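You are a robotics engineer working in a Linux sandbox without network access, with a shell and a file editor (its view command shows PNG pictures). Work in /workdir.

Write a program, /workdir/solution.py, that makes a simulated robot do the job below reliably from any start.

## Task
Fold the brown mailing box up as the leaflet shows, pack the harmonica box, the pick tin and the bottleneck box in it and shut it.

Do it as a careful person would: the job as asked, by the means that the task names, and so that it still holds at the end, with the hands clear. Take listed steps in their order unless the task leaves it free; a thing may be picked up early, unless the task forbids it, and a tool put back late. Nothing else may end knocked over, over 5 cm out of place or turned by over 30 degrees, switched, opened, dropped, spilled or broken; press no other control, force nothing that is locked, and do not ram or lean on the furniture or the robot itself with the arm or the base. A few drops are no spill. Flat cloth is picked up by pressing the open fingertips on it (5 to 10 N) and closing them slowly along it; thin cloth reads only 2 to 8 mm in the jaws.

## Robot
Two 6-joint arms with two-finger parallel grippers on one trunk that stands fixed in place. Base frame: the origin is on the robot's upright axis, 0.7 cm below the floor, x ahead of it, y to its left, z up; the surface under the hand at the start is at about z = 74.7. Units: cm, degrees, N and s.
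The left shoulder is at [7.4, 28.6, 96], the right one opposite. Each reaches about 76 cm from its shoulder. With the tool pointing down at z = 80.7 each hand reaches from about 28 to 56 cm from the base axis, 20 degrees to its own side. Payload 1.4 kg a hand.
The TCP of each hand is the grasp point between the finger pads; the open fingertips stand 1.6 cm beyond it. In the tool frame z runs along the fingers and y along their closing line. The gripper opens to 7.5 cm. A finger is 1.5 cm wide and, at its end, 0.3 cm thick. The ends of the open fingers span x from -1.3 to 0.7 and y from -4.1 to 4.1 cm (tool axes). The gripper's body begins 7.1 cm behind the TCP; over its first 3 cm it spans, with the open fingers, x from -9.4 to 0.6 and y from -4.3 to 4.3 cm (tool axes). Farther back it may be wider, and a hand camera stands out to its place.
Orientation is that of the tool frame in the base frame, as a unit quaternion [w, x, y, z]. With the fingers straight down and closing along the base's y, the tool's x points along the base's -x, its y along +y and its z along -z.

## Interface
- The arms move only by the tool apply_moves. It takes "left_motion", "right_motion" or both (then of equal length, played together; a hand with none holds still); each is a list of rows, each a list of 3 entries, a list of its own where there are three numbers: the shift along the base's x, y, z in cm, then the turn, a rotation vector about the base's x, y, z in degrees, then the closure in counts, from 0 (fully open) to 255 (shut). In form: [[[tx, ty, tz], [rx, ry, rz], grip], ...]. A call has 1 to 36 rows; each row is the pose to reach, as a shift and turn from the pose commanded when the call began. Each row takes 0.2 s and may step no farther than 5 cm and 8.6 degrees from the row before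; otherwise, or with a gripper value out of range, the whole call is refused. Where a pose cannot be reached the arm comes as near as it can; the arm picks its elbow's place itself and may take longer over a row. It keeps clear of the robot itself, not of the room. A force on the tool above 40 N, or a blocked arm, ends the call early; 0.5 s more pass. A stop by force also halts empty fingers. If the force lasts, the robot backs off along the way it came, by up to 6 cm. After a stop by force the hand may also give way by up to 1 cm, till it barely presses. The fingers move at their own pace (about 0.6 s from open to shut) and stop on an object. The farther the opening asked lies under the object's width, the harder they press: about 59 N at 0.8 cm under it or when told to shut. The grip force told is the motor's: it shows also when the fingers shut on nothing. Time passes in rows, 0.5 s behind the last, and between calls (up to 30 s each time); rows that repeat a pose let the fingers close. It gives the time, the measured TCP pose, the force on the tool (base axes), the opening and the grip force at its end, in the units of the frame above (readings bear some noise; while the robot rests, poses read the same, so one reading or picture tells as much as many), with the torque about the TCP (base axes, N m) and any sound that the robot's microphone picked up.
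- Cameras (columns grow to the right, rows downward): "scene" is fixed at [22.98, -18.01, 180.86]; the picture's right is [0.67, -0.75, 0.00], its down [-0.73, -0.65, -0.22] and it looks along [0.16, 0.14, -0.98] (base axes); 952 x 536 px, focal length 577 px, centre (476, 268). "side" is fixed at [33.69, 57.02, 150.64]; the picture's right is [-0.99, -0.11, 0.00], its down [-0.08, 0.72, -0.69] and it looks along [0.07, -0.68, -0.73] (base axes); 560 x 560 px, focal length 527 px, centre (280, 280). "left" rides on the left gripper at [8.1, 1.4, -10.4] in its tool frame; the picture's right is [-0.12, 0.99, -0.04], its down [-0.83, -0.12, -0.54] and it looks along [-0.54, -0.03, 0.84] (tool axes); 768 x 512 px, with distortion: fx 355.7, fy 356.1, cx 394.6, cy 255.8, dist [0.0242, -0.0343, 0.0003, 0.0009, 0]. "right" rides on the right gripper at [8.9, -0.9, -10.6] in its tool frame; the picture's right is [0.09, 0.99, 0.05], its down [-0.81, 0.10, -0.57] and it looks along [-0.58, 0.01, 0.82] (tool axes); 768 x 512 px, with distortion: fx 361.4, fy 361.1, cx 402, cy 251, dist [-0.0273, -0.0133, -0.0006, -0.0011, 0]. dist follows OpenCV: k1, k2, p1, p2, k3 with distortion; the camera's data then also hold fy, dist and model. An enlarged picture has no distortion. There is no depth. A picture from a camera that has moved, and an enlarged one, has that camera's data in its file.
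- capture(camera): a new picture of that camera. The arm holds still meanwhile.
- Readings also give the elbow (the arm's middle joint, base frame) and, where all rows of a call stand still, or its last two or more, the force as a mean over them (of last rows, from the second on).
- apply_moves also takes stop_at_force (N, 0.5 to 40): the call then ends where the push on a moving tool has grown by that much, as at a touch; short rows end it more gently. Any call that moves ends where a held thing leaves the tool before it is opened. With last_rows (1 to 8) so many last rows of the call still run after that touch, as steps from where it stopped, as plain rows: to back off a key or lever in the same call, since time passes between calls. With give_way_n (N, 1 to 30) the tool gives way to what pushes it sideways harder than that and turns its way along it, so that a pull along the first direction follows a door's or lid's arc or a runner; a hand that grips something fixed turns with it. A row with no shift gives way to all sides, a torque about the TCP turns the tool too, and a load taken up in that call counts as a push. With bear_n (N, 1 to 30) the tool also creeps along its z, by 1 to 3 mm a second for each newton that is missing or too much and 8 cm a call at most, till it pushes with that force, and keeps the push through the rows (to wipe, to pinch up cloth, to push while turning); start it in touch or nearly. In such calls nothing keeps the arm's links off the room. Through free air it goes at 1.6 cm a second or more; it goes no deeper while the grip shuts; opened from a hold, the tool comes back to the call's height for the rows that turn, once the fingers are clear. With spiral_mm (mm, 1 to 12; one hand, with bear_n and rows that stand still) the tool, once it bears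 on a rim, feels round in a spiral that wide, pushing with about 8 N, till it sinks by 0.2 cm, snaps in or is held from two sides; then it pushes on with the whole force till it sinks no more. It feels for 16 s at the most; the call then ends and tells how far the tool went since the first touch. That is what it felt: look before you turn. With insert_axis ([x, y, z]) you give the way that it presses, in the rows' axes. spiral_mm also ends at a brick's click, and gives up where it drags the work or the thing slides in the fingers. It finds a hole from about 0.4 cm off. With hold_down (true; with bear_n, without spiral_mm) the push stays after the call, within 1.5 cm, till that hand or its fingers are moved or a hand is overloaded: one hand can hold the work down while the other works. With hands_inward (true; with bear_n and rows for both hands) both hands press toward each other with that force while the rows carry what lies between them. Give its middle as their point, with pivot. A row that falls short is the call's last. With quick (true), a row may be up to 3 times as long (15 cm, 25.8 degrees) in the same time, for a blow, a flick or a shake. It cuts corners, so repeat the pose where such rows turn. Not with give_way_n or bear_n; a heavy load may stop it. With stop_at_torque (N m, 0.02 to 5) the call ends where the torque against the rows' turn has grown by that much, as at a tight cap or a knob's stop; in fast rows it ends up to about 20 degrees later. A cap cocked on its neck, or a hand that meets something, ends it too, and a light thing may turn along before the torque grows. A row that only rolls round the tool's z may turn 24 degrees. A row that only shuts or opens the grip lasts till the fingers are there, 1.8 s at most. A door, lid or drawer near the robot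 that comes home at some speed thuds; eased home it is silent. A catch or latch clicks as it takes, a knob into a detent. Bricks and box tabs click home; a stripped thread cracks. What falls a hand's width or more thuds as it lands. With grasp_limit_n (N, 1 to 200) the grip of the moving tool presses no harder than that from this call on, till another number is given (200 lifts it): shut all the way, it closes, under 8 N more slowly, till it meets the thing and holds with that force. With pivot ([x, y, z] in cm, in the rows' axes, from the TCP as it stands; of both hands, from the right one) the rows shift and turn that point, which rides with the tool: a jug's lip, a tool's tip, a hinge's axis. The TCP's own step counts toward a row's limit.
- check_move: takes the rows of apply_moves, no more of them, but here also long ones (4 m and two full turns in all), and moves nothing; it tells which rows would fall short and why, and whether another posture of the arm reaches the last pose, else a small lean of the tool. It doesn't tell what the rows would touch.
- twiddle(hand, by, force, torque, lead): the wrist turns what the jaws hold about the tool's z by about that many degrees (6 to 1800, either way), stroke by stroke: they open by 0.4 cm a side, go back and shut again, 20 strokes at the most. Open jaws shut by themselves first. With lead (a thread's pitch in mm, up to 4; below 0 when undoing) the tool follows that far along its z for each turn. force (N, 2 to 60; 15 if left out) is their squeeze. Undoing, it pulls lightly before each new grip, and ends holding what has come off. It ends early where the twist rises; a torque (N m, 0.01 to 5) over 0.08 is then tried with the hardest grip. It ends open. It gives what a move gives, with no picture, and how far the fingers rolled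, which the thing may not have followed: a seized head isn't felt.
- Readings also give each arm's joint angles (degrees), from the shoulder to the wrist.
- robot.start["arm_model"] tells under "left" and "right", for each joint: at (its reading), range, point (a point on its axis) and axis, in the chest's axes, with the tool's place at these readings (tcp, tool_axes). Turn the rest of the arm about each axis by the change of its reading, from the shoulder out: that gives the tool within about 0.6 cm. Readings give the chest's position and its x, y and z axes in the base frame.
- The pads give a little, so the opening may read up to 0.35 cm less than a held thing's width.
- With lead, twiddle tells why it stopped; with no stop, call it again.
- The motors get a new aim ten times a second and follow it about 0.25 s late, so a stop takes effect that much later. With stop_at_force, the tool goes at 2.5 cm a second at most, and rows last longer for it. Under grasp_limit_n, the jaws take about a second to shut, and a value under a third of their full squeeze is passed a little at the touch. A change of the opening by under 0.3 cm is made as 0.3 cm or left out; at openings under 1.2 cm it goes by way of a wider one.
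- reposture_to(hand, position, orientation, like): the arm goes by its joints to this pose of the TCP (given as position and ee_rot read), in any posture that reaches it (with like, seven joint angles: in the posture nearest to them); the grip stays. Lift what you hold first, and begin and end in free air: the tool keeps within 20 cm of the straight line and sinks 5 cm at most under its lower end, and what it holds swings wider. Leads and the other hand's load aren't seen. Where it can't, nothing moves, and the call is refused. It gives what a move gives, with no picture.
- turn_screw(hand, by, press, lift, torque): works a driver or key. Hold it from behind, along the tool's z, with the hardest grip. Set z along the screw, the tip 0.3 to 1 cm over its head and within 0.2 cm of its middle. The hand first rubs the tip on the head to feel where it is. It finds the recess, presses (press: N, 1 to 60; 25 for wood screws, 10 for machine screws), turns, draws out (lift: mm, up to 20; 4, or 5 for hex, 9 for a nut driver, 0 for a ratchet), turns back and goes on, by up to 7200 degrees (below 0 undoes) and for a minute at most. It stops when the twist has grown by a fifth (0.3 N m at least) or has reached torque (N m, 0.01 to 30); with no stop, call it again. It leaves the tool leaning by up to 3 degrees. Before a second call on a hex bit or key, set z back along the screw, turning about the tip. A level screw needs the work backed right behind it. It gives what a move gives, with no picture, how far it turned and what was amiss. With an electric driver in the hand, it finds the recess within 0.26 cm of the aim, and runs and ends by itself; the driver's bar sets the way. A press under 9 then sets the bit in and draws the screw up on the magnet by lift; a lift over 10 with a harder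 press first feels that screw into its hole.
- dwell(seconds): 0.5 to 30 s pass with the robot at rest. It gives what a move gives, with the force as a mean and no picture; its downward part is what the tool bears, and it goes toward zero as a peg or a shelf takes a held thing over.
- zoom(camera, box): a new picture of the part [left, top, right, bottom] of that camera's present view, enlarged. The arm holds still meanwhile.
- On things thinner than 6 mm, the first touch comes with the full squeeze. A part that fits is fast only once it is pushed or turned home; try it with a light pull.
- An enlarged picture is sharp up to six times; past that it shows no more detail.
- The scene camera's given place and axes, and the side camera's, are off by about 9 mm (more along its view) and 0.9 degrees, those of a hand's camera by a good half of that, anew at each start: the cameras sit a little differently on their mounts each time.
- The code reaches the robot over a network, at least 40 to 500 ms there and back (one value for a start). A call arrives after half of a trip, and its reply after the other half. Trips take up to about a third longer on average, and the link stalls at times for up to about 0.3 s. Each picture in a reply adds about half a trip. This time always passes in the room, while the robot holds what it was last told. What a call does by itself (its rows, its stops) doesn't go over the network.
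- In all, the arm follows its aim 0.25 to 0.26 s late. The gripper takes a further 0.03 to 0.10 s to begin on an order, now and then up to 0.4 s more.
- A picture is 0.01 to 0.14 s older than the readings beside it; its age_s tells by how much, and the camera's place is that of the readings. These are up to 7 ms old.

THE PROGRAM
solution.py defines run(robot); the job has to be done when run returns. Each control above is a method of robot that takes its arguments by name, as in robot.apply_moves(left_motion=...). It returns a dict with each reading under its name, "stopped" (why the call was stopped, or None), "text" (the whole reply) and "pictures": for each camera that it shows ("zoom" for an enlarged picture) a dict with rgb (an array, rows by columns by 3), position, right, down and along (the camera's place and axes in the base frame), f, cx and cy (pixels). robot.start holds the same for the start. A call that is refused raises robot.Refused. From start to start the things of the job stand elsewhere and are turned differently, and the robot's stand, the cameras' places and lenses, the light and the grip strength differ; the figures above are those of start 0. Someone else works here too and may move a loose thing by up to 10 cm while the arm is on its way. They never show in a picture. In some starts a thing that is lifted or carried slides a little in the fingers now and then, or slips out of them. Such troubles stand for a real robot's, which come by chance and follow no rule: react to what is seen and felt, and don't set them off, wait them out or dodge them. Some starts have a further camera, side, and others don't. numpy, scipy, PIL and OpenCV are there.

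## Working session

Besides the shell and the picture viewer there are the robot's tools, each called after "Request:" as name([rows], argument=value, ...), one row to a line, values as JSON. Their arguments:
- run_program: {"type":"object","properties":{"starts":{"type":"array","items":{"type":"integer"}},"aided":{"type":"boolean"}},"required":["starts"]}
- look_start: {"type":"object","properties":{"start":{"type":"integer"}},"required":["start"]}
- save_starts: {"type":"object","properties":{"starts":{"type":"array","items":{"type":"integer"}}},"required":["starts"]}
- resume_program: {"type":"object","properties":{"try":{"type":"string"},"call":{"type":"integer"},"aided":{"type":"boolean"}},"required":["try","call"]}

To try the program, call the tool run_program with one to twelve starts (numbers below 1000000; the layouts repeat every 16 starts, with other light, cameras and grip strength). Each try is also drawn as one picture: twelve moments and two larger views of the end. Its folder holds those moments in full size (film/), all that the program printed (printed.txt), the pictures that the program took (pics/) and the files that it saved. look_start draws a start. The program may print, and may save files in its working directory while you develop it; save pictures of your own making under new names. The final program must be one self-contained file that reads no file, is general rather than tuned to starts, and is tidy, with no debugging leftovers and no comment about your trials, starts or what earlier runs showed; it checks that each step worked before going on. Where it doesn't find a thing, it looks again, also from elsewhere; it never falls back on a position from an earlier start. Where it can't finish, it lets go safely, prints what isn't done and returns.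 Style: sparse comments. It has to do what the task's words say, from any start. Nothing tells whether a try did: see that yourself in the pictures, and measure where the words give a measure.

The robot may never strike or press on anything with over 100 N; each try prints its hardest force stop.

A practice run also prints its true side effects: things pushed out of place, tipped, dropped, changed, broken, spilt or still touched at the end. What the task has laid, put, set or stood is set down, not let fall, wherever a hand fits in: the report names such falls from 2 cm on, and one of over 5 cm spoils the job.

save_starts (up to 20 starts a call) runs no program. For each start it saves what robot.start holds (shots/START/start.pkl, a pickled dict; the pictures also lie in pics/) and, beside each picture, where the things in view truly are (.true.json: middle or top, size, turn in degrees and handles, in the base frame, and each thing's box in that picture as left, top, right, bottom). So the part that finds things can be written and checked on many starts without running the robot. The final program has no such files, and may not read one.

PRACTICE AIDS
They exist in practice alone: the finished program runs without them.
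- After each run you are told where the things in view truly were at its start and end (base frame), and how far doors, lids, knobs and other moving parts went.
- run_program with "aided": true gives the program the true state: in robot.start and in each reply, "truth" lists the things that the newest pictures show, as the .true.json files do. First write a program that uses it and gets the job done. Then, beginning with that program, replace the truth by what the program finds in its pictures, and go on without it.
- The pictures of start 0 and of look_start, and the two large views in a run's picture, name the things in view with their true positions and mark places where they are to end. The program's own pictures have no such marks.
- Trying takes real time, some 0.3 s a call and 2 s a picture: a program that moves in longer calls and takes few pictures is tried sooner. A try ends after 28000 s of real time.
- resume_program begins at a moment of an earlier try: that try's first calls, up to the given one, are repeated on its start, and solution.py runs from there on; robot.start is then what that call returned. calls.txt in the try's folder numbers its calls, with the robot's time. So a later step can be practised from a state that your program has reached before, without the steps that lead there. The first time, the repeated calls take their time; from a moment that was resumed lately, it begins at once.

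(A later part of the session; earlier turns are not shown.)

```bash
cd /workdir && sed -n 1961,2260p solution.py
```

```text
    poses = np.array([turned(EZ, yaw) @ turned(-EY, tilt) @ turned(EZ, roll) @ shifted(z=1.7) for yaw, tilt, roll in ways])
    return poses, cost + V(*ways)[:, 1] / 150 + poses[:, :3, 2] @ best / 4 - poses[:, :3, 0] @ way / 3


def slot(item, arrangement):
    """The poses on the box's floor that a thing may have when the three are turned and mirrored so."""
    (x, y, step), (turn, mirror) = SLOTS[item.name], arrangement
    return [turned(EZ, turn) @ lying(mirror * x, y, 2 * HALF_CARD, yaw) for yaw in range(0, 360, step)]


class Packer(Folder):
    arrangements = list(itertools.product((0, 90, 180, 270), (1, -1)))

    def in_box(self, item):
        return inv(self.box.T) @ item.T

    def unpacked(self):
        return [item for item in self.items if item.name not in self.contents]

    def slots(self, item):
        """The places for a thing in the arrangement begun with, or if they are taken, the roomiest of all in the box."""
        def clearance(T):
            P = moved(T, np.concatenate([item.corners * share for share in (1, 0.6, 0.2)]))
            return min([7.8 - np.abs(P[:, :2]).max()] + [prism.beside(moved(box, P)).min() for prism in taken])
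        box, taken = self.box.T, [other.prism for other in self.items if other.name in self.contents]
        free = [T for each in self.arrangements for T in slot(item, each) if clearance(T) > 0.2]
        anywhere = [lying(x, y, 2 * HALF_CARD, yaw) for x, y, yaw in block(range(-5, 6), range(-5, 6), range(0, 360, 45)) if not free]
        return free or [T for T in sorted(anywhere, key=clearance)[-24:] if clearance(T) > 0]

    def plans(self, item, box, least=FAIR):
        """The ways to take a thing while the box lies so, each with a stroke that sets it down in that same grip."""
        def stroke(T, opening, back_off, which):
            stages = [Stage(ABOVE, opening), Stage(HERE, opening)]
            return Stroke(T @ FLIP, stages, (ways[which], costs[which]), [item.name, 'board', 'floor'], back_off)
        (ways, costs), width = item_grips(item), item.size[1]
        for arm, (play, extra) in itertools.product(self.arms, PLAYS):
            take = stroke(inv(box.T) @ item.T, min(width + play, FULL_OPENING), 3, ...)
            take_scores = self.scores(arm, take, box)
            good = take_scores >= least
            for T in self.slots(item) if good.any() else []:
                put = stroke(T, width + 1.2, 0, good)
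                scores = np.minimum(self.scores(arm, put, box), take_scores[good])
                i = np.argmax(scores - put.costs - (scores < least))
                if scores[i] >= least:
                    yield Option(scores[i], put.costs[i] + extra, take, arm, put.grips[i], None), put

    def place_for_packing(self):
        """Where the box should lie so that most of the things can be put in, or None if no place will do."""
        places, best, most = self.places(), None, 0
        for rank, box in enumerate(places[:30:3] + places[30::20][:60]):
            count = sum(any(self.plans(item, box)) for item in self.unpacked())
            if count > most:
                best, most = box, count
            if best and most + rank / 20 >= len(self.unpacked()):
                break
        return best

    def approach(self, item, option):
        """Brings the hand over a thing and looks whether it still lies there."""
        work, was = Work(self, option.stroke, option.arm, option.grip), item.T
        work.arrive()
        self.park(self.other(work.arm))
        if not self.spot(item, item.place, [work.arm.name, 'scene']):
            self.find(item)
            work.arrive()
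        turn = 0 if item.round else wrap(between(was, item.T)[2], 180)
        if norm((item.T - was)[:3, 3]) > 2 or abs(turn) > 12:
            raise Mishap('the %s has moved' % item.name)
        item.lay(pose(item.place, rot(EZ, turn) @ was[:3, :3]))
        work.stroke.base = self.in_box(item) @ FLIP
        close = shifted(z=-3.5) @ work.stroke.stages[1].T
        work.go(close)
        self.home_in(work.arm, work.at(close))
        return work

    def pack(self, item, option, put):
        work = self.approach(item, option)
        work.go(HERE, step=1)
        work.go(None, 0, grasp_limit_n=GENTLE, rest=5)
        try:
            work.go(ABOVE, step=1.5)
            self.deliver(item, Work(self, put, work.arm, work.grip))
        except Mishap:
            self.deliver(item, work)
            raise
        self.arrangements = [each for each in self.arrangements if norm((slot(item, each)[0] - put.base)[:3, 3]) < 0.7]
        self.review(work.arm, 0.3)
        self.find(item, work.arm)
        if np.abs(moved(self.in_box(item), item.corners)[:, :2]).max() < 7.9:
            self.contents[item.name] = self.in_box(item)

    def deliver(self, item, work):
        """Sets a thing down at the end of a stroke, if the hand still has it."""
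        arm, load, item.prism = work.arm, moved(inv(work.grip) @ FLIP, item.corners), None
        if arm.opening > 1.5:
            self.travel(arm, work.at(ABOVE), 0, (load, np.zeros(len(load))))
            with contextlib.suppress(Mishap):
                self.review(arm, 0.2)
        if arm.opening > 1.5:
            work.go(ABOVE)
            self.home_in(arm, work.at(ABOVE))
            work.move([(shifted(z=-1),), (HERE, None, work.push(0, -3))], step=1, rest=2)
            self.go(arm, None, arm.opening + 1.3, NO_PUSH, rest=2)
            self.go(arm, work.at(ABOVE), step=1.5)
            item.lay(work.base @ FLIP)

    def drawings(self, item, arm, hooked):
        """Strokes that draw a thing toward the arm, or away from the box's wall: in the jaws, or hooked by the fingertips."""
        def stroke(start, shift, ways, opening=0, turn=0):
            stages = [Stage(pose(start) @ T, min(opening, FULL_OPENING)) for T in (shifted(z=-6), HERE, lying(*shift, turn))]
            return Stroke(self.in_box(item) @ FLIP, stages, ways, [item.name, 'board'] + NAMES * inside, 3, only=arm)
        (length, width, height), inside = item.size, bool(PANELS['floor'].beside(self.in_box(item)[:3, 3]) < 0)
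        best = unit(((self.box.at(0, 0, 0) if inside else V(6, 30 * arm.side, 0)) - item.place) * [1, 1, 0]) @ (item.T @ FLIP)[:3, :3]
        poses, costs = item_grips(item, 0.36, 24)
        if inside:
            yield stroke(0 * EZ, 2.5 * best, (poses, costs + 1.5 * poses[:, :3, 2] @ best), width + 1.2)
        elif not hooked:
            lengthwise = np.clip(wrap(atand(best[1], best[0]), 180), -40, 40) * (not item.round)
            for (play, extra), turn in itertools.product(PLAYS, {0, lengthwise / 2, lengthwise}):
                yield stroke(0 * EZ, 4.5 * best, (poses, costs + extra - abs(turn) / 100), width + play, turn)
        for swerve in (0, 55, -55) * hooked:
            way = rot(EZ, swerve) @ best
            if item.round:
                yield stroke(-way * (width / 2 + 1.3) - height * EZ, 6 * rot(EZ, 0.7 * swerve) @ best, hooks(way, best, abs(swerve) / 80))
            elif abs(way[1]) > 0.5:
                yield stroke(V(length / 4, -width / 2, 0) * np.sign(way) - 1.5 * way - height * EZ, 7 * way,
                             hooks(way, best, abs(swerve) / 80))

    def draw(self, items):
        """Shifts one of these things, none of which can be packed from where it lies."""
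        options = []
        for hooked in (False, True):
            options += [(self.choose(self.drawings(item, arm, hooked), self.box), item) for item in items for arm in self.arms]
            option, item = max(options, key=lambda pair: (min(pair[0].score, FAIR), -pair[0].cost))
            if option.score > FAIR / 2:
                break
        if option.arm is None:
            raise Trouble('no hand reaches the %s' % item.name)
        work = self.approach(item, option)
        _, start, end = work.stroke.stages
        work.go(start.T, step=0.8)
        work.go(None, 0, grasp_limit_n=GENTLE, rest=5)
        work.go(end.T, step=0.7, rest=2)
        work.move([(None, start.opening), (shifted(z=-8) @ end.T,)], step=1.5)
        item.lay(work.base @ end.T @ inv(start.T) @ FLIP)
        self.find(item, work.arm)

    def pack_next(self):
        for item in self.items:
            if item.name in self.contents:
                item.lay(self.box.T @ self.contents[item.name])
            elif not item.prism:
                self.find(item)
        for item in self.unpacked():
            plans = list(self.plans(item, self.box, FAIR / 2))
            if plans:
                return self.pack(item, *max(plans, key=lambda plan: plan[0].score - plan[0].cost))
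        place = self.place_for_packing()
        if place and place.way:
            self.carry(place.way)
        else:
            self.draw(self.unpacked())


# ---------------------------------------------------------------- the job

class Job(Packer):
    def until(self, done, act, tries=3):
        for _ in range(tries):
            if done():
                break
            try:
                act()
            except Mishap:
                self.recover()
        return done()

    def bend(self, name, wanted, least, act, tries=3):
        """Works on a crease till it stays at the wanted angle, or at the least that will do."""
        if not self.until(lambda: self.box[name] >= wanted, act, tries) and self.box[name] < least:
            raise Trouble('the %s stays at %d degrees' % (name, self.box[name]))

    def let_go(self, arm):
        """Sets down the box if the hand holds it, and takes the hand off whatever it may touch."""
        work, arm.holding = arm.holding, None
        if work:
            self.park(self.other(arm))
            with contextlib.suppress(Mishap):
                if not arm.empty:
                    self.rock(work, 'back', self.box['tip'], 0)
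            self.belief.loosen(['back'], abs(self.box['tip']) / 3)
            self.belief.expect('tip', 0, 0.01)
        self.go(arm, None, None, NO_PUSH)
        if work or arm.opening > arm.wanted_opening + 0.12:
            self.go(arm, None, min(arm.opening + 2.5, FULL_OPENING), rest=2)
        if arm.tip[2] < self.box['z'] + 10:
            self.go(arm, arm.aim @ shifted(z=-6), step=1.5)

    def clear_hands(self):
        for arm in sorted(self.arms, key=lambda arm: bool(arm.holding)):
            self.let_go(arm)
        for arm in self.arms:
            self.park(arm)

    def recover(self):
        self.clear_hands()
        self.belief.loosen(PLACE, 2)
        self.belief.loosen(NAMES[1:], 3)
        outcomes = [(odds or -5, angles) for odds, angles in self.outcomes]
        for again, cameras in enumerate(self.vantages([self.box.at(0, 0, 8)])):
            if again and self.look(cameras, outcomes, 30 if again > 1 else 14):
                self.outcomes = UNCHANGED
                return
        raise Trouble('the box is not to be seen')

    def raise_flap(self, name, lean_to, bend_to, wanted, least):
        def act():
            if PANELS[name].parent == 'lid' and self.box['tip'] < 35:
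                self.lay_lid(TIPPED)
            elif self.box[name] < next(enough):
                self.break_crease(name)
            elif self.box[name] < RAISED or bend_to == lean_to:
                self.stand_up(name, lean_to)
            else:
                self.overbend(name, bend_to)
        enough = itertools.cycle((13, 13, BROKEN))
        self.bend(name, RAISED, RAISED, act, 14)
        self.bend(name, wanted, least, act, 6)

    def handier_first(self, kind):
        return sorted((kind + '+', kind + '-'), key=lambda name: abs((self.box.T @ self.box.crease(name))[0, 3] - 41))

    def fold_sides(self):
        for name in self.handier_first('side'):
            self.raise_flap(name, 125, 152, 74, 68)

    def fold_ears(self):
        for side in '+-':
            self.bend('front ear' + side, 70, 65, lambda: self.fold_ear('front ear' + side, 132))
        for side in '+-':
            self.bend('back ear' + side, 84, 76, lambda: self.fold_ear('back ear' + side, 152))

    def fold_front(self):
        def act():
            if self.box['top'] + self.box['inner'] > 85:
                self.press_front()
            else:
                self.roll_front()
        self.bend('front', 15, 10, self.lift_front)
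        if not self.until(lambda: self.clicks, act, 5):
            raise Trouble('the tabs have not clicked')

    def fold_back(self):
        self.lid_spread = True
        self.bend('back', 12, 9, self.lift_back)
        self.bend('back', 30, 20, self.raise_back)

    def fold_wings(self):
        self.raise_flap('flap', 108, 108, 48, 42)
        for name in self.handier_first('wing'):
            self.raise_flap(name, 125, 160, 86, 72)
        self.raise_flap('flap', 108, 108, 44, RAISED)
        self.lid_spread = False
        self.until(lambda: not self.holder, self.set_down)

    def set_down(self):
        self.lay_lid(0)
        place = self.place_for_packing()
        if place and place.way:
            self.carry(place.way)
        self.release(self.holder)

    def pack_all(self):
        for arm in self.arms:
            self.park(arm)
        for item in self.items:
            self.find(item)
        if not any(self.plans(self.items[0], self.box)):
            self.arrangements = [each for each in self.arrangements if abs(cosd(self.box['yaw'] + each[0])) > 0.7]
        if not self.until(lambda: not self.unpacked(), self.pack_next, 24):
            raise Trouble('the %s is not in the box' % self.unpacked()[0].name)
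        self.items = []

    def shut_lid(self):
        if not self.until(lambda: self.box['back'] + self.box['lid'] > 177 and self.box['flap'] > 65, self.shut, 5):
            raise Trouble('the lid stays open')


def run(robot):
    job = Job(robot)
    todo = [('find the blank', job.survey), ('fold up the sides', job.fold_sides), ('fold in the ears', job.fold_ears),
            ('roll the front wall', job.fold_front), ('fold up the back wall', job.fold_back),
            ('fold the wings and the flap', job.fold_wings), ('pack the three things', job.pack_all), ('shut the lid', job.shut_lid)]
    try:
        while todo:
            todo[0][1]()
            todo.pop(0)
    except (Trouble, robot.Refused, ValueError, IndexError, np.linalg.LinAlgError, cv2.error) as trouble:
        print('Not done: %s (%s).' % (', '.join(name for name, _ in todo), trouble))
    job.clear_hands()
```

Request:
run_program(starts=[4812,4813,4814,4815,52012,52013,52014,52015,730003,730005,730006,730011])

```text
start 4812: the program ran to its end; ended at 1078 s after 552 calls; force stops 0; side effects: none; picture: runs/110_start4812/film.png
truly, at the start (base frame, cm): brown mailing box middle [48.3, 5.5, 73.2], turned 9.0 degrees; harmonica box middle [74.6, -37.8, 75.2], turned 9.0 degrees; brown mailing box inside top [48.3, 5.7, 73.3], turned 9.0 degrees; pick tin middle [71.1, -30.6, 75.1], turned 124.0 degrees; bottleneck box middle [70.8, -21.1, 75.6], turned 47.0 degrees; brown mailing box left side middle [37.2, 3.7, 73.2], turned to 0.0 degrees (shut 90.0, open 0.0); brown mailing box left back ear middle [35.3, 15.2, 73.2], turned to 0.0 degrees (shut 90.0, open 0.0); brown mailing box back wall middle [46.4, 17.1, 73.2], turned to -0.0 degrees (shut 90.0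, open 0.0); brown mailing box left front ear middle [39.1, -7.9, 73.2], turned to -0.0 degrees (shut 90.0, open 0.0); brown mailing box left lid wing middle [34.5, 26.8, 73.2], turned to 0.0 degrees (shut 90.0, open 0.0); teal band t-shirt middle [38.6, -56.1, 76.2], its own corners (two of the hem, then the upper outer ends) [[30.7, -55.9, 73.2], [38.0, -55.7, 73.2], [42.7, -66.4, 73.1], [33.8, -48.0, 73.1]], the middle of its top edge [46.8, -59.1, 73.5], 20% lying open; brown mailing box front wall middle [50.2, -6.1, 73.2], turned to -0.0 degrees (shut 90.0, open 0.0); brown mailing box lid middle [44.6, 28.1, 73.2], turned to 0.0 degrees (shut 90.0, open 0.0); brown mailing box wall top middle [50.6, -8.9, 73.2], turned to -0.0 degrees (shut 90.0, open 0.0); brown mailing box right side middle [59.3, 7.3, 73.2], turned to 0.0 degrees (shut 90.0, open 0.0); brown mailing box right back ear middle [57.4, 18.9, 73.2], turned to 0.0 degrees (shut 90.0, open 0.0)
truly, at the end (base frame, cm): brown mailing box middle [41.9, -4.2, 73.2], turned 4.0 degrees; harmonica box middle [41.9, 0.0, 74.5], turned 6.0 degrees; brown mailing box inside top [41.8, -4.0, 73.3], turned 4.0 degrees; pick tin middle [37.8, -6.8, 74.4], turned -141.0 degrees; bottleneck box middle [45.4, -7.1, 74.9], turned 65.0 degrees; teal band t-shirt middle [38.6, -56.1, 76.2], its own corners (two of the hem, then the upper outer ends) [[30.7, -55.9, 73.2], [38.0, -55.7, 73.2], [42.7, -66.4, 73.1], [33.8, -48.0, 73.1]], the middle of its top edge [46.8, -59.1, 73.5], 20% lying open
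truly, parts that move: brown mailing box left side turns from 90 (shut) to 0 (open) degrees: 0 at the start, 0 to 139.5 on the way, 89.6 at the end; brown mailing box left back ear turns from 90 (shut) to 0 (open) degrees: 0 at the start, -10.2 to 150.3 on the way, 89.8 at the end; brown mailing box back wall turns from 90 (shut) to 0 (open) degrees: -0 at the start, -2.5 to 90.5 on the way, 87.7 at the end; brown mailing box left front ear turns from 90 (shut) to 0 (open) degrees: -0 at the start, -10.2 to 131.2 on the way, 89.6 at the end; brown mailing box left lid wing turns from 90 (shut) to 0 (open) degrees: 0 at the start, 0 to 153.7 on the way, 91 at the end; brown mailing box front wall turns from 90 (shut) to 0 (open) degrees: -0 at the start, -0 to 93.5 on the way, 89.5 at the end; brown mailing box lid turns from 90 (shut) to 0 (open) degrees: 0 at the start, -1.7 to 94.5 on the way, 94.5 at the end; brown mailing box wall top turns from 90 (shut) to 0 (open) degrees: -0 at the start, -0 to 97.6 on the way, 80.6 at the end

start 4813: the program ran to its end; ended at 1353 s after 684 calls; force stops 0; side effects: harmonica box was let fall 3 cm into its place; picture: runs/110_start4813/film.png
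truly, at the start (base frame, cm): brown mailing box middle [41.3, 11.0, 74.8], turned 160.0 degrees; harmonica box middle [72.6, -12.1, 76.9], turned 165.0 degrees; brown mailing box inside top [41.2, 10.8, 75.0], turned 160.0 degrees; pick tin middle [74.0, -19.9, 76.6], turned -129.0 degrees; bottleneck box middle [74.0, -28.2, 77.1], turned -24.0 degrees; brown mailing box right side middle [30.8, 14.9, 74.8], turned to -0.0 degrees (shut 90.0, open 0.0); brown mailing box lid flap middle [29.6, -20.6, 74.8], turned to 0.0 degrees (shut 90.0, open 0.0); brown mailing box lid middle [33.3, -10.5, 74.8], turned to -0.0 degrees (shut 90.0, open 0.0); brown mailing box right back ear middle [26.7, 4.0, 74.8], turned to 0.0 degrees (shut 90.0, open 0.0); brown mailing box left lid wing middle [42.8, -14.4, 74.8], turned to 0.0 degrees (shut 90.0, open 0.0); brown mailing box back wall middle [37.2, 0.0, 74.8], turned to -0.0 degrees (shut 90.0, open 0.0); brown mailing box right lid wing middle [23.6, -7.3, 74.8], turned to 0.0 degrees (shut 90.0, open 0.0); brown mailing box right front ear middle [34.9, 25.9, 74.8], turned to -0.0 degrees (shut 90.0, open 0.0); brown mailing box front wall middle [45.4, 22.0, 74.8], turned to -0.0 degrees (shut 90.0, open 0.0); brown mailing box left back ear middle [47.7, -3.9, 74.8], turned to 0.0 degrees (shut 90.0, open 0.0); brown mailing box left side middle [51.8, 7.1, 74.8], turned to -0.0 degrees (shut 90.0, open 0.0)
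truly, at the end (base frame, cm): brown mailing box middle [44.8, 7.2, 74.8], turned 167.0 degrees; harmonica box middle [44.3, 12.3, 76.3], turned -179.0 degrees; brown mailing box inside top [44.7, 7.1, 75.0], turned 167.0 degrees; pick tin middle [48.6, 6.3, 76.0], turned -141.0 degrees; bottleneck box middle [41.6, 5.1, 76.5], turned -13.0 degrees; teal band t-shirt middle [44.1, -51.4, 77.9], its own corners (two of the hem, then the upper outer ends) [[36.2, -52.2, 74.8], [43.4, -51.0, 74.8], [49.5, -61.0, 74.8], [38.2, -44.0, 74.8]], the middle of its top edge [52.6, -53.2, 75.2], 20% lying open
truly, parts that move: brown mailing box right side turns from 90 (shut) to 0 (open) degrees: -0 at the start, -0 to 141.1 on the way, 89.6 at the end; brown mailing box lid flap turns from 90 (shut) to 0 (open) degrees: 0 at the start, 0 to 105.5 on the way, 85.6 at the end; brown mailing box lid turns from 90 (shut) to 0 (open) degrees: -0 at the start, -1.4 to 94.3 on the way, 94.3 at the end; brown mailing box right back ear turns from 90 (shut) to 0 (open) degrees: 0 at the start, -13.6 to 151 on the way, 90 at the end; brown mailing box left lid wing turns from 90 (shut) to 0 (open) degrees: 0 at the start, 0 to 160.1 on the way, 94.8 at the end; brown mailing box back wall turns from 90 (shut) to 0 (open) degrees: -0 at the start, -2.4 to 90.5 on the way, 87.9 at the end; brown mailing box right lid wing turns from 90 (shut) to 0 (open) degrees: 0 at the start, 0 to 157.8 on the way, 93.2 at the end; brown mailing box right front ear turns from 90 (shut) to 0 (open) degrees: -0 at the start, -13.6 to 130.7 on the way, 89.6 at the end

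start 4814: the program ran to its end; ended at 1281 s after 599 calls; force stops 0; side effects: none; picture: runs/110_start4814/film.png
truly, at the start (base frame, cm): brown mailing box middle [41.0, 12.0, 74.0], turned 137.0 degrees; harmonica box middle [60.7, -1.0, 76.1], turned 42.0 degrees; brown mailing box inside top [40.9, 11.9, 74.2], turned 137.0 degrees; pick tin middle [64.0, -6.7, 75.9], turned -154.0 degrees; bottleneck box middle [70.3, -10.8, 76.3], turned -91.0 degrees; brown mailing box right back ear middle [24.9, 11.2, 74.0], turned to 0.0 degrees (shut 90.0, open 0.0); brown mailing box right side middle [32.9, 19.7, 74.0], turned to 0.0 degrees (shut 90.0, open 0.0); brown mailing box back wall middle [33.0, 3.5, 74.0], turned to -0.0 degrees (shut 90.0, open 0.0); teal band t-shirt middle [43.1, -50.0, 77.0], its own corners (two of the hem, then the upper outer ends) [[35.3, -51.2, 74.0], [42.4, -49.7, 74.0], [49.0, -59.3, 74.0], [37.0, -42.9, 74.0]], the middle of its top edge [51.7, -51.5, 74.4], 20% lying open; brown mailing box right lid wing middle [17.6, 2.1, 74.0], turned to 0.0 degrees (shut 90.0, open 0.0); brown mailing box right front ear middle [41.0, 28.3, 74.0], turned to -0.0 degrees (shut 90.0, open 0.0); brown mailing box lid middle [25.3, -4.6, 74.0], turned to -0.0 degrees (shut 90.0, open 0.0); brown mailing box front wall middle [49.1, 20.5, 74.0], turned to -0.0 degrees (shut 90.0, open 0.0); brown mailing box left back ear middle [41.1, -4.2, 74.0], turned to 0.0 degrees (shut 90.0, open 0.0); brown mailing box left side middle [49.2, 4.3, 74.0], turned to -0.0 degrees (shut 90.0, open 0.0); brown mailing box wall top middle [51.1, 22.6, 74.0], turned to -0.0 degrees (shut 90.0, open 0.0)
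truly, at the end (base frame, cm): brown mailing box middle [39.7, 8.3, 74.0], turned 171.0 degrees; harmonica box middle [38.7, 4.1, 75.5], turned -9.0 degrees; brown mailing box inside top [39.7, 8.1, 74.2], turned 171.0 degrees; pick tin middle [36.3, 11.5, 75.2], turned 166.0 degrees; bottleneck box middle [43.7, 10.6, 75.6], turned 172.0 degrees; teal band t-shirt middle [43.1, -50.0, 77.0], its own corners (two of the hem, then the upper outer ends) [[35.3, -51.2, 74.0], [42.4, -49.7, 74.0], [49.0, -59.3, 74.0], [37.0, -42.9, 74.0]], the middle of its top edge [51.7, -51.5, 74.4], 20% lying open
truly, parts that move: brown mailing box right back ear turns from 90 (shut) to 0 (open) degrees: 0 at the start, -9.1 to 150.4 on the way, 89.9 at the end; brown mailing box right side turns from 90 (shut) to 0 (open) degrees: 0 at the start, 0 to 139 on the way, 89.6 at the end; brown mailing box back wall turns from 90 (shut) to 0 (open) degrees: -0 at the start, -2.6 to 90.5 on the way, 87.7 at the end; brown mailing box right lid wing turns from 90 (shut) to 0 (open) degrees: 0 at the start, 0 to 158.2 on the way, 93.6 at the end; brown mailing box right front ear turns from 90 (shut) to 0 (open) degrees: -0 at the start, -9.1 to 131.2 on the way, 89.6 at the end; brown mailing box lid turns from 90 (shut) to 0 (open) degrees: -0 at the start, -1.6 to 94.5 on the way, 94.5 at the end; brown mailing box front wall turns from 90 (shut) to 0 (open) degrees: -0 at the start, -0 to 93.6 on the way, 89.5 at the end; brown mailing box left back ear turns from 90 (shut) to 0 (open) degrees: 0 at the start, -11 to 151.1 on the way, 89.9 at the end

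start 4815: the program ran to its end; ended at 1070 s after 512 calls; force stops 0; side effects: none; picture: runs/110_start4815/film.png
truly, at the start (base frame, cm): brown mailing box middle [28.7, 8.4, 74.3], turned 176.0 degrees; harmonica box middle [53.8, -2.1, 76.3], turned -169.0 degrees; brown mailing box inside top [28.7, 8.2, 74.4], turned 176.0 degrees; pick tin middle [56.7, -7.8, 76.2], turned -61.0 degrees; bottleneck box middle [57.7, -16.8, 76.6], turned 84.0 degrees; brown mailing box left lid wing middle [37.2, -15.5, 74.3], turned to 0.0 degrees (shut 90.0, open 0.0); brown mailing box lid middle [27.1, -14.5, 74.3], turned to 0.0 degrees (shut 90.0, open 0.0); brown mailing box lid flap middle [26.3, -25.2, 74.3], turned to 0.0 degrees (shut 90.0, open 0.0); brown mailing box left back ear middle [39.1, -4.0, 74.3], turned to 0.0 degrees (shut 90.0, open 0.0); brown mailing box right side middle [17.5, 9.2, 74.3], turned to 0.0 degrees (shut 90.0, open 0.0); brown mailing box back wall middle [27.9, -3.3, 74.3], turned to -0.0 degrees (shut 90.0, open 0.0); brown mailing box front wall middle [29.5, 20.1, 74.3], turned to -0.0 degrees (shut 90.0, open 0.0); brown mailing box left side middle [39.9, 7.6, 74.3], turned to 0.0 degrees (shut 90.0, open 0.0); brown mailing box right back ear middle [16.7, -2.5, 74.3], turned to 0.0 degrees (shut 90.0, open 0.0); brown mailing box right front ear middle [18.4, 20.9, 74.3], turned to -0.0 degrees (shut 90.0, open 0.0); brown mailing box wall top middle [29.7, 23.0, 74.3], turned to -0.0 degrees (shut 90.0, open 0.0)
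truly, at the end (base frame, cm): brown mailing box middle [38.4, 1.7, 74.3], turned -176.0 degrees; harmonica box middle [38.3, -1.8, 75.7], turned -175.0 degrees; brown mailing box inside top [38.4, 1.6, 74.4], turned -176.0 degrees; pick tin middle [42.3, 4.2, 75.6], turned -86.0 degrees; bottleneck box middle [34.9, 4.3, 76.0], turned 5.0 degrees; teal band t-shirt middle [28.4, -49.9, 77.3], its own corners (two of the hem, then the upper outer ends) [[20.5, -50.4, 74.3], [27.7, -49.5, 74.3], [33.4, -59.7, 74.2], [22.9, -42.2, 74.2]], the middle of its top edge [36.8, -52.1, 74.6], 20% lying open; folded teal t-shirt middle [54.2, -58.8, 77.1]; folded teal t-shirt middle [53.6, -58.2, 75.1]
truly, parts that move: brown mailing box left lid wing turns from 90 (shut) to 0 (open) degrees: 0 at the start, 0 to 162.9 on the way, 96.4 at the end; brown mailing box lid turns from 90 (shut) to 0 (open) degrees: 0 at the start, -1 to 94.5 on the way, 94.5 at the end; brown mailing box lid flap turns from 90 (shut) to 0 (open) degrees: 0 at the start, 0 to 106.2 on the way, 85.3 at the end; brown mailing box left back ear turns from 90 (shut) to 0 (open) degrees: 0 at the start, -26 to 151.6 on the way, 89.9 at the end; brown mailing box right side turns from 90 (shut) to 0 (open) degrees: 0 at the start, 0 to 139.9 on the way, 89.6 at the end; brown mailing box back wall turns from 90 (shut) to 0 (open) degrees: -0 at the start, -2.5 to 90.5 on the way, 87.7 at the end; brown mailing box front wall turns from 90 (shut) to 0 (open) degrees: -0 at the start, -0 to 92.4 on the way, 89.5 at the end; brown mailing box left side turns from 90 (shut) to 0 (open) degrees: 0 at the start, 0 to 145.5 on the way, 89.6 at the end

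start 52012: the program ran to its end; ended at 1089 s after 581 calls; force stops 0; side effects: none; picture: runs/110_start52012/film.png
truly, at the start (base frame, cm): brown mailing box middle [48.3, 5.5, 73.2], turned 9.0 degrees; harmonica box middle [74.6, -37.8, 75.2], turned 9.0 degrees; brown mailing box inside top [48.3, 5.7, 73.3], turned 9.0 degrees; pick tin middle [71.1, -30.6, 75.1], turned 124.0 degrees; bottleneck box middle [70.8, -21.1, 75.6], turned 47.0 degrees; brown mailing box left side middle [37.2, 3.7, 73.2], turned to 0.0 degrees (shut 90.0, open 0.0); brown mailing box left back ear middle [35.3, 15.2, 73.2], turned to 0.0 degrees (shut 90.0, open 0.0); brown mailing box left front ear middle [39.1, -7.9, 73.2], turned to -0.0 degrees (shut 90.0, open 0.0); brown mailing box inner wall middle [51.1, -11.7, 73.2], turned to -0.0 degrees (shut 90.0, open 0.0); brown mailing box back wall middle [46.4, 17.1, 73.2], turned to -0.0 degrees (shut 90.0, open 0.0); brown mailing box left lid wing middle [34.5, 26.8, 73.2], turned to 0.0 degrees (shut 90.0, open 0.0); brown mailing box wall top middle [50.6, -8.9, 73.2], turned to -0.0 degrees (shut 90.0, open 0.0); brown mailing box front wall middle [50.2, -6.1, 73.2], turned to -0.0 degrees (shut 90.0, open 0.0); brown mailing box lid middle [44.6, 28.1, 73.2], turned to 0.0 degrees (shut 90.0, open 0.0); brown mailing box right side middle [59.3, 7.3, 73.2], turned to 0.0 degrees (shut 90.0, open 0.0); teal band t-shirt middle [38.6, -56.1, 76.2], its own corners (two of the hem, then the upper outer ends) [[30.7, -55.9, 73.2], [38.0, -55.7, 73.2], [42.7, -66.4, 73.1], [33.8, -48.0, 73.1]], the middle of its top edge [46.8, -59.1, 73.5], 20% lying open
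truly, at the end (base frame, cm): brown mailing box middle [42.3, -5.7, 73.2], turned 3.0 degrees; harmonica box middle [42.3, -1.6, 74.5], turned 3.0 degrees; brown mailing box inside top [42.3, -5.5, 73.3], turned 3.0 degrees; pick tin middle [38.1, -8.3, 74.4], turned -142.0 degrees; bottleneck box middle [45.5, -8.4, 74.9], turned 3.0 degrees; teal band t-shirt middle [38.6, -56.1, 76.2], its own corners (two of the hem, then the upper outer ends) [[30.7, -55.9, 73.2], [38.0, -55.7, 73.2], [42.7, -66.4, 73.1], [33.8, -48.0, 73.1]], the middle of its top edge [46.8, -59.1, 73.5], 20% lying open
truly, parts that move: brown mailing box left side turns from 90 (shut) to 0 (open) degrees: 0 at the start, 0 to 140.5 on the way, 89.6 at the end; brown mailing box left back ear turns from 90 (shut) to 0 (open) degrees: 0 at the start, -12.2 to 151.1 on the way, 89.7 at the end; brown mailing box left front ear turns from 90 (shut) to 0 (open) degrees: -0 at the start, -12.3 to 130.9 on the way, 89.6 at the end; brown mailing box inner wall turns from 90 (shut) to 0 (open) degrees: -0 at the start, -0 to 106.6 on the way, 98.7 at the end; brown mailing box back wall turns from 90 (shut) to 0 (open) degrees: -0 at the start, -2.6 to 90.5 on the way, 87.7 at the end; brown mailing box left lid wing turns from 90 (shut) to 0 (open) degrees: 0 at the start, 0 to 152.1 on the way, 90.3 at the end; brown mailing box wall top turns from 90 (shut) to 0 (open) degrees: -0 at the start, -0 to 97.8 on the way, 80.4 at the end; brown mailing box front wall turns from 90 (shut) to 0 (open) degrees: -0 at the start, -0 to 93.5 on the way, 89.5 at the end

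start 52013: the program ran to its end; ended at 1488 s after 775 calls; force stops 0; side effects: none; picture: runs/110_start52013/film.png
truly, at the start (base frame, cm): brown mailing box middle [41.3, 11.0, 74.8], turned 160.0 degrees; harmonica box middle [72.6, -12.1, 76.9], turned 165.0 degrees; brown mailing box inside top [41.2, 10.9, 75.0], turned 160.0 degrees; pick tin middle [74.0, -19.8, 76.6], turned -129.0 degrees; bottleneck box middle [74.0, -28.2, 77.1], turned -24.0 degrees; brown mailing box right side middle [30.8, 14.9, 74.8], turned to -0.0 degrees (shut 90.0, open 0.0); brown mailing box right back ear middle [26.7, 4.0, 74.8], turned to 0.0 degrees (shut 90.0, open 0.0); brown mailing box back wall middle [37.2, 0.0, 74.8], turned to -0.0 degrees (shut 90.0, open 0.0); brown mailing box right front ear middle [34.9, 25.9, 74.8], turned to -0.0 degrees (shut 90.0, open 0.0); brown mailing box front wall middle [45.4, 22.0, 74.8], turned to -0.0 degrees (shut 90.0, open 0.0); brown mailing box right lid wing middle [23.6, -7.3, 74.8], turned to 0.0 degrees (shut 90.0, open 0.0); brown mailing box wall top middle [46.4, 24.7, 74.8], turned to -0.0 degrees (shut 90.0, open 0.0); brown mailing box left side middle [51.8, 7.1, 74.8], turned to -0.0 degrees (shut 90.0, open 0.0); teal band t-shirt middle [44.1, -51.4, 77.9], its own corners (two of the hem, then the upper outer ends) [[36.3, -52.2, 74.8], [43.4, -51.0, 74.8], [49.5, -60.9, 74.8], [38.3, -44.0, 74.8]], the middle of its top edge [52.6, -53.2, 75.2], 20% lying open; brown mailing box lid middle [33.3, -10.5, 74.8], turned to -0.0 degrees (shut 90.0, open 0.0); brown mailing box left back ear middle [47.7, -3.8, 74.8], turned to 0.0 degrees (shut 90.0, open 0.0)
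truly, at the end (base frame, cm): brown mailing box middle [39.9, 6.0, 74.8], turned 175.0 degrees; harmonica box middle [40.7, 9.8, 76.3], turned 176.0 degrees; brown mailing box inside top [39.9, 5.8, 75.0], turned 175.0 degrees; pick tin middle [69.4, -19.3, 76.6], turned -151.0 degrees; bottleneck box middle [36.5, 2.9, 76.5], turned -35.0 degrees; teal band t-shirt middle [44.1, -51.4, 77.9], its own corners (two of the hem, then the upper outer ends) [[36.3, -52.2, 74.8], [43.4, -51.0, 74.8], [49.5, -60.9, 74.8], [38.3, -44.0, 74.8]], the middle of its top edge [52.6, -53.2, 75.2], 20% lying open; brown mailing box lid flap middle [37.5, -21.4, 89.9], turned to 54.9 degrees (shut 90.0, open 0.0)
truly, parts that move: brown mailing box right side turns from 90 (shut) to 0 (open) degrees: -0 at the start, -0 to 141.2 on the way, 88.6 at the end; brown mailing box right back ear turns from 90 (shut) to 0 (open) degrees: 0 at the start, -13.7 to 150.4 on the way, 88.4 at the end; brown mailing box back wall turns from 90 (shut) to 0 (open) degrees: -0 at the start, -2.5 to 87.7 on the way, 35.9 at the end; brown mailing box right front ear turns from 90 (shut) to 0 (open) degrees: -0 at the start, -13.7 to 131.2 on the way, 89.7 at the end; brown mailing box front wall turns from 90 (shut) to 0 (open) degrees: -0 at the start, -0 to 93.3 on the way, 89.5 at the end; brown mailing box right lid wing turns from 90 (shut) to 0 (open) degrees: 0 at the start, 0 to 152.7 on the way, 91 at the end; brown mailing box wall top turns from 90 (shut) to 0 (open) degrees: -0 at the start, -0 to 97.6 on the way, 80.1 at the end; brown mailing box left side turns from 90 (shut) to 0 (open) degrees: -0 at the start, -0 to 140.8 on the way, 88.7 at the end
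Not done: pack the three things, shut the lid (the pick tin is not in the box).

start 52014: the program ran to its end; ended at 1101 s after 562 calls; force stops 0; side effects: none; picture: runs/110_start52014/film.png
truly, at the start (base frame, cm): brown mailing box middle [41.0, 12.0, 74.0], turned 137.0 degrees; harmonica box middle [60.7, -1.0, 76.1], turned 42.0 degrees; brown mailing box inside top [40.9, 11.9, 74.2], turned 137.0 degrees; pick tin middle [64.0, -6.7, 75.9], turned -154.0 degrees; bottleneck box middle [70.3, -10.8, 76.3], turned -91.0 degrees; brown mailing box left lid wing middle [32.5, -11.9, 74.0], turned to 0.0 degrees (shut 90.0, open 0.0); brown mailing box lid middle [25.3, -4.6, 74.0], turned to -0.0 degrees (shut 90.0, open 0.0); brown mailing box left back ear middle [41.1, -4.2, 74.0], turned to 0.0 degrees (shut 90.0, open 0.0); brown mailing box lid flap middle [17.9, -12.4, 74.0], turned to -0.0 degrees (shut 90.0, open 0.0); brown mailing box back wall middle [33.0, 3.5, 74.0], turned to -0.0 degrees (shut 90.0, open 0.0); brown mailing box right back ear middle [24.9, 11.2, 74.0], turned to 0.0 degrees (shut 90.0, open 0.0); brown mailing box right lid wing middle [17.6, 2.1, 74.0], turned to 0.0 degrees (shut 90.0, open 0.0); brown mailing box right side middle [32.9, 19.7, 74.0], turned to 0.0 degrees (shut 90.0, open 0.0); brown mailing box left side middle [49.2, 4.3, 74.0], turned to -0.0 degrees (shut 90.0, open 0.0); brown mailing box right front ear middle [41.0, 28.3, 74.0], turned to -0.0 degrees (shut 90.0, open 0.0); brown mailing box front wall middle [49.1, 20.5, 74.0], turned to -0.0 degrees (shut 90.0, open 0.0)
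truly, at the end (base frame, cm): brown mailing box middle [40.0, 8.1, 74.0], turned 171.0 degrees; harmonica box middle [39.3, 3.8, 75.5], turned -9.0 degrees; brown mailing box inside top [40.0, 8.0, 74.2], turned 171.0 degrees; pick tin middle [36.4, 10.9, 75.2], turned 166.0 degrees; bottleneck box middle [44.2, 10.1, 75.6], turned 172.0 degrees; teal band t-shirt middle [43.1, -50.0, 77.0], its own corners (two of the hem, then the upper outer ends) [[35.3, -51.2, 74.0], [42.4, -49.7, 74.0], [49.0, -59.3, 74.0], [37.0, -42.9, 74.0]], the middle of its top edge [51.7, -51.5, 74.4], 20% lying open
truly, parts that move: brown mailing box left lid wing turns from 90 (shut) to 0 (open) degrees: 0 at the start, 0 to 158.2 on the way, 93.9 at the end; brown mailing box lid turns from 90 (shut) to 0 (open) degrees: -0 at the start, -1.5 to 94.5 on the way, 94.5 at the end; brown mailing box left back ear turns from 90 (shut) to 0 (open) degrees: 0 at the start, -23.9 to 151.8 on the way, 89.8 at the end; brown mailing box lid flap turns from 90 (shut) to 0 (open) degrees: -0 at the start, -0 to 106.9 on the way, 85.3 at the end; brown mailing box back wall turns from 90 (shut) to 0 (open) degrees: -0 at the start, -2.5 to 90.5 on the way, 87.7 at the end; brown mailing box right back ear turns from 90 (shut) to 0 (open) degrees: 0 at the start, -11.1 to 150.3 on the way, 89.8 at the end; brown mailing box right lid wing turns from 90 (shut) to 0 (open) degrees: 0 at the start, 0 to 158.5 on the way, 93.7 at the end; brown mailing box right side turns from 90 (shut) to 0 (open) degrees: 0 at the start, 0 to 139.9 on the way, 89.6 at the end

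start 52015: the program ran to its end; ended at 1140 s after 566 calls; force stops 1, the hardest at 40 N; side effects: none; picture: runs/110_start52015/film.png
truly, at the start (base frame, cm): brown mailing box middle [28.7, 8.4, 74.3], turned 176.0 degrees; harmonica box middle [53.8, -2.1, 76.3], turned -169.0 degrees; brown mailing box inside top [28.7, 8.2, 74.4], turned 176.0 degrees; pick tin middle [56.7, -7.8, 76.2], turned -61.0 degrees; bottleneck box middle [57.7, -16.8, 76.6], turned 84.0 degrees; brown mailing box lid middle [27.1, -14.5, 74.3], turned to 0.0 degrees (shut 90.0, open 0.0); brown mailing box front wall middle [29.5, 20.1, 74.3], turned to -0.0 degrees (shut 90.0, open 0.0); brown mailing box left lid wing middle [37.2, -15.5, 74.3], turned to 0.0 degrees (shut 90.0, open 0.0); brown mailing box left side middle [39.9, 7.6, 74.3], turned to 0.0 degrees (shut 90.0, open 0.0); brown mailing box wall top middle [29.7, 23.0, 74.3], turned to -0.0 degrees (shut 90.0, open 0.0); brown mailing box back wall middle [27.9, -3.3, 74.3], turned to -0.0 degrees (shut 90.0, open 0.0); brown mailing box left front ear middle [40.7, 19.3, 74.3], turned to -0.0 degrees (shut 90.0, open 0.0); brown mailing box left back ear middle [39.1, -4.0, 74.3], turned to 0.0 degrees (shut 90.0, open 0.0); brown mailing box inner wall middle [29.9, 25.8, 74.3], turned to 0.0 degrees (shut 90.0, open 0.0); brown mailing box right side middle [17.5, 9.2, 74.3], turned to 0.0 degrees (shut 90.0, open 0.0); brown mailing box lid flap middle [26.3, -25.2, 74.3], turned to 0.0 degrees (shut 90.0, open 0.0)
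truly, at the end (base frame, cm): brown mailing box middle [37.6, 3.9, 74.3], turned 174.0 degrees; harmonica box middle [33.3, 4.8, 75.7], turned 86.0 degrees; brown mailing box inside top [37.6, 3.7, 74.4], turned 174.0 degrees; pick tin middle [39.3, -0.7, 75.6], turned -126.0 degrees; bottleneck box middle [40.3, 7.1, 76.0], turned 86.0 degrees; teal band t-shirt middle [28.4, -49.9, 77.3], its own corners (two of the hem, then the upper outer ends) [[20.5, -50.4, 74.3], [27.7, -49.5, 74.3], [33.4, -59.7, 74.2], [22.9, -42.2, 74.2]], the middle of its top edge [36.8, -52.1, 74.6], 20% lying open; folded teal t-shirt middle [54.2, -58.8, 77.1]; folded teal t-shirt middle [53.6, -58.2, 75.1]
truly, parts that move: brown mailing box lid turns from 90 (shut) to 0 (open) degrees: 0 at the start, -1.5 to 94.5 on the way, 94.5 at the end; brown mailing box front wall turns from 90 (shut) to 0 (open) degrees: -0 at the start, -0 to 93.1 on the way, 89.5 at the end; brown mailing box left lid wing turns from 90 (shut) to 0 (open) degrees: 0 at the start, 0 to 160.5 on the way, 95.2 at the end; brown mailing box left side turns from 90 (shut) to 0 (open) degrees: 0 at the start, 0 to 142.8 on the way, 89.6 at the end; brown mailing box wall top turns from 90 (shut) to 0 (open) degrees: -0 at the start, -0 to 97.6 on the way, 79.8 at the end; brown mailing box back wall turns from 90 (shut) to 0 (open) degrees: -0 at the start, -2.5 to 90.5 on the way, 87.7 at the end; brown mailing box left front ear turns from 90 (shut) to 0 (open) degrees: -0 at the start, -18.5 to 131.4 on the way, 89.6 at the end; brown mailing box left back ear turns from 90 (shut) to 0 (open) degrees: 0 at the start, -18.5 to 151.4 on the way, 89.9 at the end

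start 730003: the program ran to its end; ended at 1123 s after 573 calls; force stops 0; side effects: none; picture: runs/110_start730003/film.png
truly, at the start (base frame, cm): brown mailing box middle [27.4, 21.3, 73.4], turned -179.0 degrees; harmonica box middle [50.4, -8.1, 75.3], turned 7.0 degrees; brown mailing box inside top [27.4, 21.1, 73.6], turned -179.0 degrees; pick tin middle [50.8, 0.4, 75.4], turned 170.0 degrees; bottleneck box middle [52.4, 7.9, 75.6], turned 130.0 degrees; teal band t-shirt middle [27.7, -44.7, 76.4], its own corners (two of the hem, then the upper outer ends) [[19.8, -45.3, 73.4], [27.0, -44.3, 73.4], [32.8, -54.4, 73.4], [22.0, -37.1, 73.4]], the middle of its top edge [36.1, -46.7, 73.8], 20% lying open; brown mailing box left side middle [38.6, 21.4, 73.4], turned to 0.0 degrees (shut 90.0, open 0.0); brown mailing box left front ear middle [38.4, 33.2, 73.4], turned to -0.0 degrees (shut 90.0, open 0.0); brown mailing box left back ear middle [38.7, 9.7, 73.4], turned to 0.0 degrees (shut 90.0, open 0.0); brown mailing box front wall middle [27.2, 33.0, 73.4], turned to -0.0 degrees (shut 90.0, open 0.0); brown mailing box back wall middle [27.5, 9.5, 73.4], turned to -0.0 degrees (shut 90.0, open 0.0); brown mailing box wall top middle [27.2, 35.9, 73.4], turned to -0.0 degrees (shut 90.0, open 0.0); brown mailing box right side middle [16.1, 21.1, 73.4], turned to 0.0 degrees (shut 90.0, open 0.0); brown mailing box inner wall middle [27.1, 38.7, 73.4], turned to 0.0 degrees (shut 90.0, open 0.0); brown mailing box right front ear middle [16.0, 32.9, 73.4], turned to -0.0 degrees (shut 90.0, open 0.0); brown mailing box right back ear middle [16.3, 9.5, 73.4], turned to 0.0 degrees (shut 90.0, open 0.0)
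truly, at the end (base frame, cm): brown mailing box middle [33.4, 4.3, 73.4], turned -172.0 degrees; harmonica box middle [29.0, 3.6, 74.7], turned 99.0 degrees; brown mailing box inside top [33.4, 4.2, 73.6], turned -172.0 degrees; pick tin middle [36.0, 0.6, 74.7], turned -122.0 degrees; bottleneck box middle [35.2, 8.1, 75.0], turned 98.0 degrees; teal band t-shirt middle [27.7, -44.7, 76.4], its own corners (two of the hem, then the upper outer ends) [[19.8, -45.3, 73.4], [27.0, -44.3, 73.4], [32.8, -54.4, 73.4], [22.0, -37.1, 73.4]], the middle of its top edge [36.1, -46.7, 73.8], 20% lying open; folded teal t-shirt middle [53.8, -47.1, 76.2]; folded teal t-shirt middle [53.6, -46.3, 74.2]
truly, parts that move: brown mailing box left side turns from 90 (shut) to 0 (open) degrees: 0 at the start, 0 to 145.7 on the way, 89.6 at the end; brown mailing box left front ear turns from 90 (shut) to 0 (open) degrees: -0 at the start, -26.5 to 131 on the way, 89.6 at the end; brown mailing box left back ear turns from 90 (shut) to 0 (open) degrees: 0 at the start, -26.5 to 151.6 on the way, 89.7 at the end; brown mailing box front wall turns from 90 (shut) to 0 (open) degrees: -0 at the start, -0 to 94 on the way, 89.5 at the end; brown mailing box back wall turns from 90 (shut) to 0 (open) degrees: -0 at the start, -2.5 to 90.5 on the way, 87.7 at the end; brown mailing box wall top turns from 90 (shut) to 0 (open) degrees: -0 at the start, -0 to 97.9 on the way, 80 at the end; brown mailing box right side turns from 90 (shut) to 0 (open) degrees: 0 at the start, 0 to 136.1 on the way, 89.6 at the end; brown mailing box inner wall turns from 90 (shut) to 0 (open) degrees: 0 at the start, 0 to 108.3 on the way, 99 at the end

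start 730005: the program ran to its end; ended at 1063 s after 527 calls; force stops 0; side effects: none; picture: runs/110_start730005/film.png
truly, at the start (base frame, cm): brown mailing box middle [45.9, 26.3, 73.3], turned 28.0 degrees; harmonica box middle [64.6, 2.1, 75.2], turned 137.0 degrees; brown mailing box inside top [45.8, 26.5, 73.5], turned 28.0 degrees; pick tin middle [61.9, -6.6, 75.1], turned -110.0 degrees; bottleneck box middle [54.8, -8.4, 75.6], turned 73.0 degrees; brown mailing box left side middle [36.0, 21.0, 73.3], turned to 0.0 degrees (shut 90.0, open 0.0); brown mailing box left back ear middle [30.5, 31.3, 73.3], turned to 0.0 degrees (shut 90.0, open 0.0); brown mailing box back wall middle [40.3, 36.7, 73.3], turned to -0.0 degrees (shut 90.0, open 0.0); brown mailing box left front ear middle [41.5, 10.7, 73.3], turned to -0.0 degrees (shut 90.0, open 0.0); brown mailing box left lid wing middle [25.9, 42.0, 73.3], turned to 0.0 degrees (shut 90.0, open 0.0); brown mailing box front wall middle [51.4, 16.0, 73.3], turned to -0.0 degrees (shut 90.0, open 0.0); brown mailing box lid middle [35.0, 46.5, 73.3], turned to 0.0 degrees (shut 90.0, open 0.0); brown mailing box wall top middle [52.7, 13.4, 73.3], turned to -0.0 degrees (shut 90.0, open 0.0); brown mailing box right side middle [55.7, 31.6, 73.3], turned to 0.0 degrees (shut 90.0, open 0.0); brown mailing box inner wall middle [54.1, 10.9, 73.3], turned to -0.0 degrees (shut 90.0, open 0.0); brown mailing box right back ear middle [50.2, 41.9, 73.3], turned to 0.0 degrees (shut 90.0, open 0.0)
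truly, at the end (base frame, cm): brown mailing box middle [37.7, -2.7, 73.3], turned -5.0 degrees; harmonica box middle [38.1, 1.6, 74.6], turned 174.0 degrees; brown mailing box inside top [37.7, -2.5, 73.5], turned -5.0 degrees; pick tin middle [41.3, -5.5, 74.5], turned -85.0 degrees; bottleneck box middle [33.9, -5.3, 75.0], turned 55.0 degrees; teal band t-shirt middle [44.8, -39.0, 76.3], its own corners (two of the hem, then the upper outer ends) [[37.0, -40.1, 73.3], [44.1, -38.6, 73.3], [50.6, -48.4, 73.3], [38.7, -31.8, 73.3]], the middle of its top edge [53.4, -40.5, 73.7], 20% lying open
truly, parts that move: brown mailing box left side turns from 90 (shut) to 0 (open) degrees: 0 at the start, 0 to 138.9 on the way, 89.6 at the end; brown mailing box left back ear turns from 90 (shut) to 0 (open) degrees: 0 at the start, -8.8 to 152.1 on the way, 89.9 at the end; brown mailing box back wall turns from 90 (shut) to 0 (open) degrees: -0 at the start, -2.3 to 90.5 on the way, 87.7 at the end; brown mailing box left front ear turns from 90 (shut) to 0 (open) degrees: -0 at the start, -8.9 to 130.4 on the way, 89.6 at the end; brown mailing box left lid wing turns from 90 (shut) to 0 (open) degrees: 0 at the start, 0 to 153.9 on the way, 91.4 at the end; brown mailing box front wall turns from 90 (shut) to 0 (open) degrees: -0 at the start, -0 to 93.4 on the way, 89.5 at the end; brown mailing box lid turns from 90 (shut) to 0 (open) degrees: 0 at the start, -1.2 to 94.5 on the way, 94.5 at the end; brown mailing box wall top turns from 90 (shut) to 0 (open) degrees: -0 at the start, -0 to 97.7 on the way, 80.3 at the end

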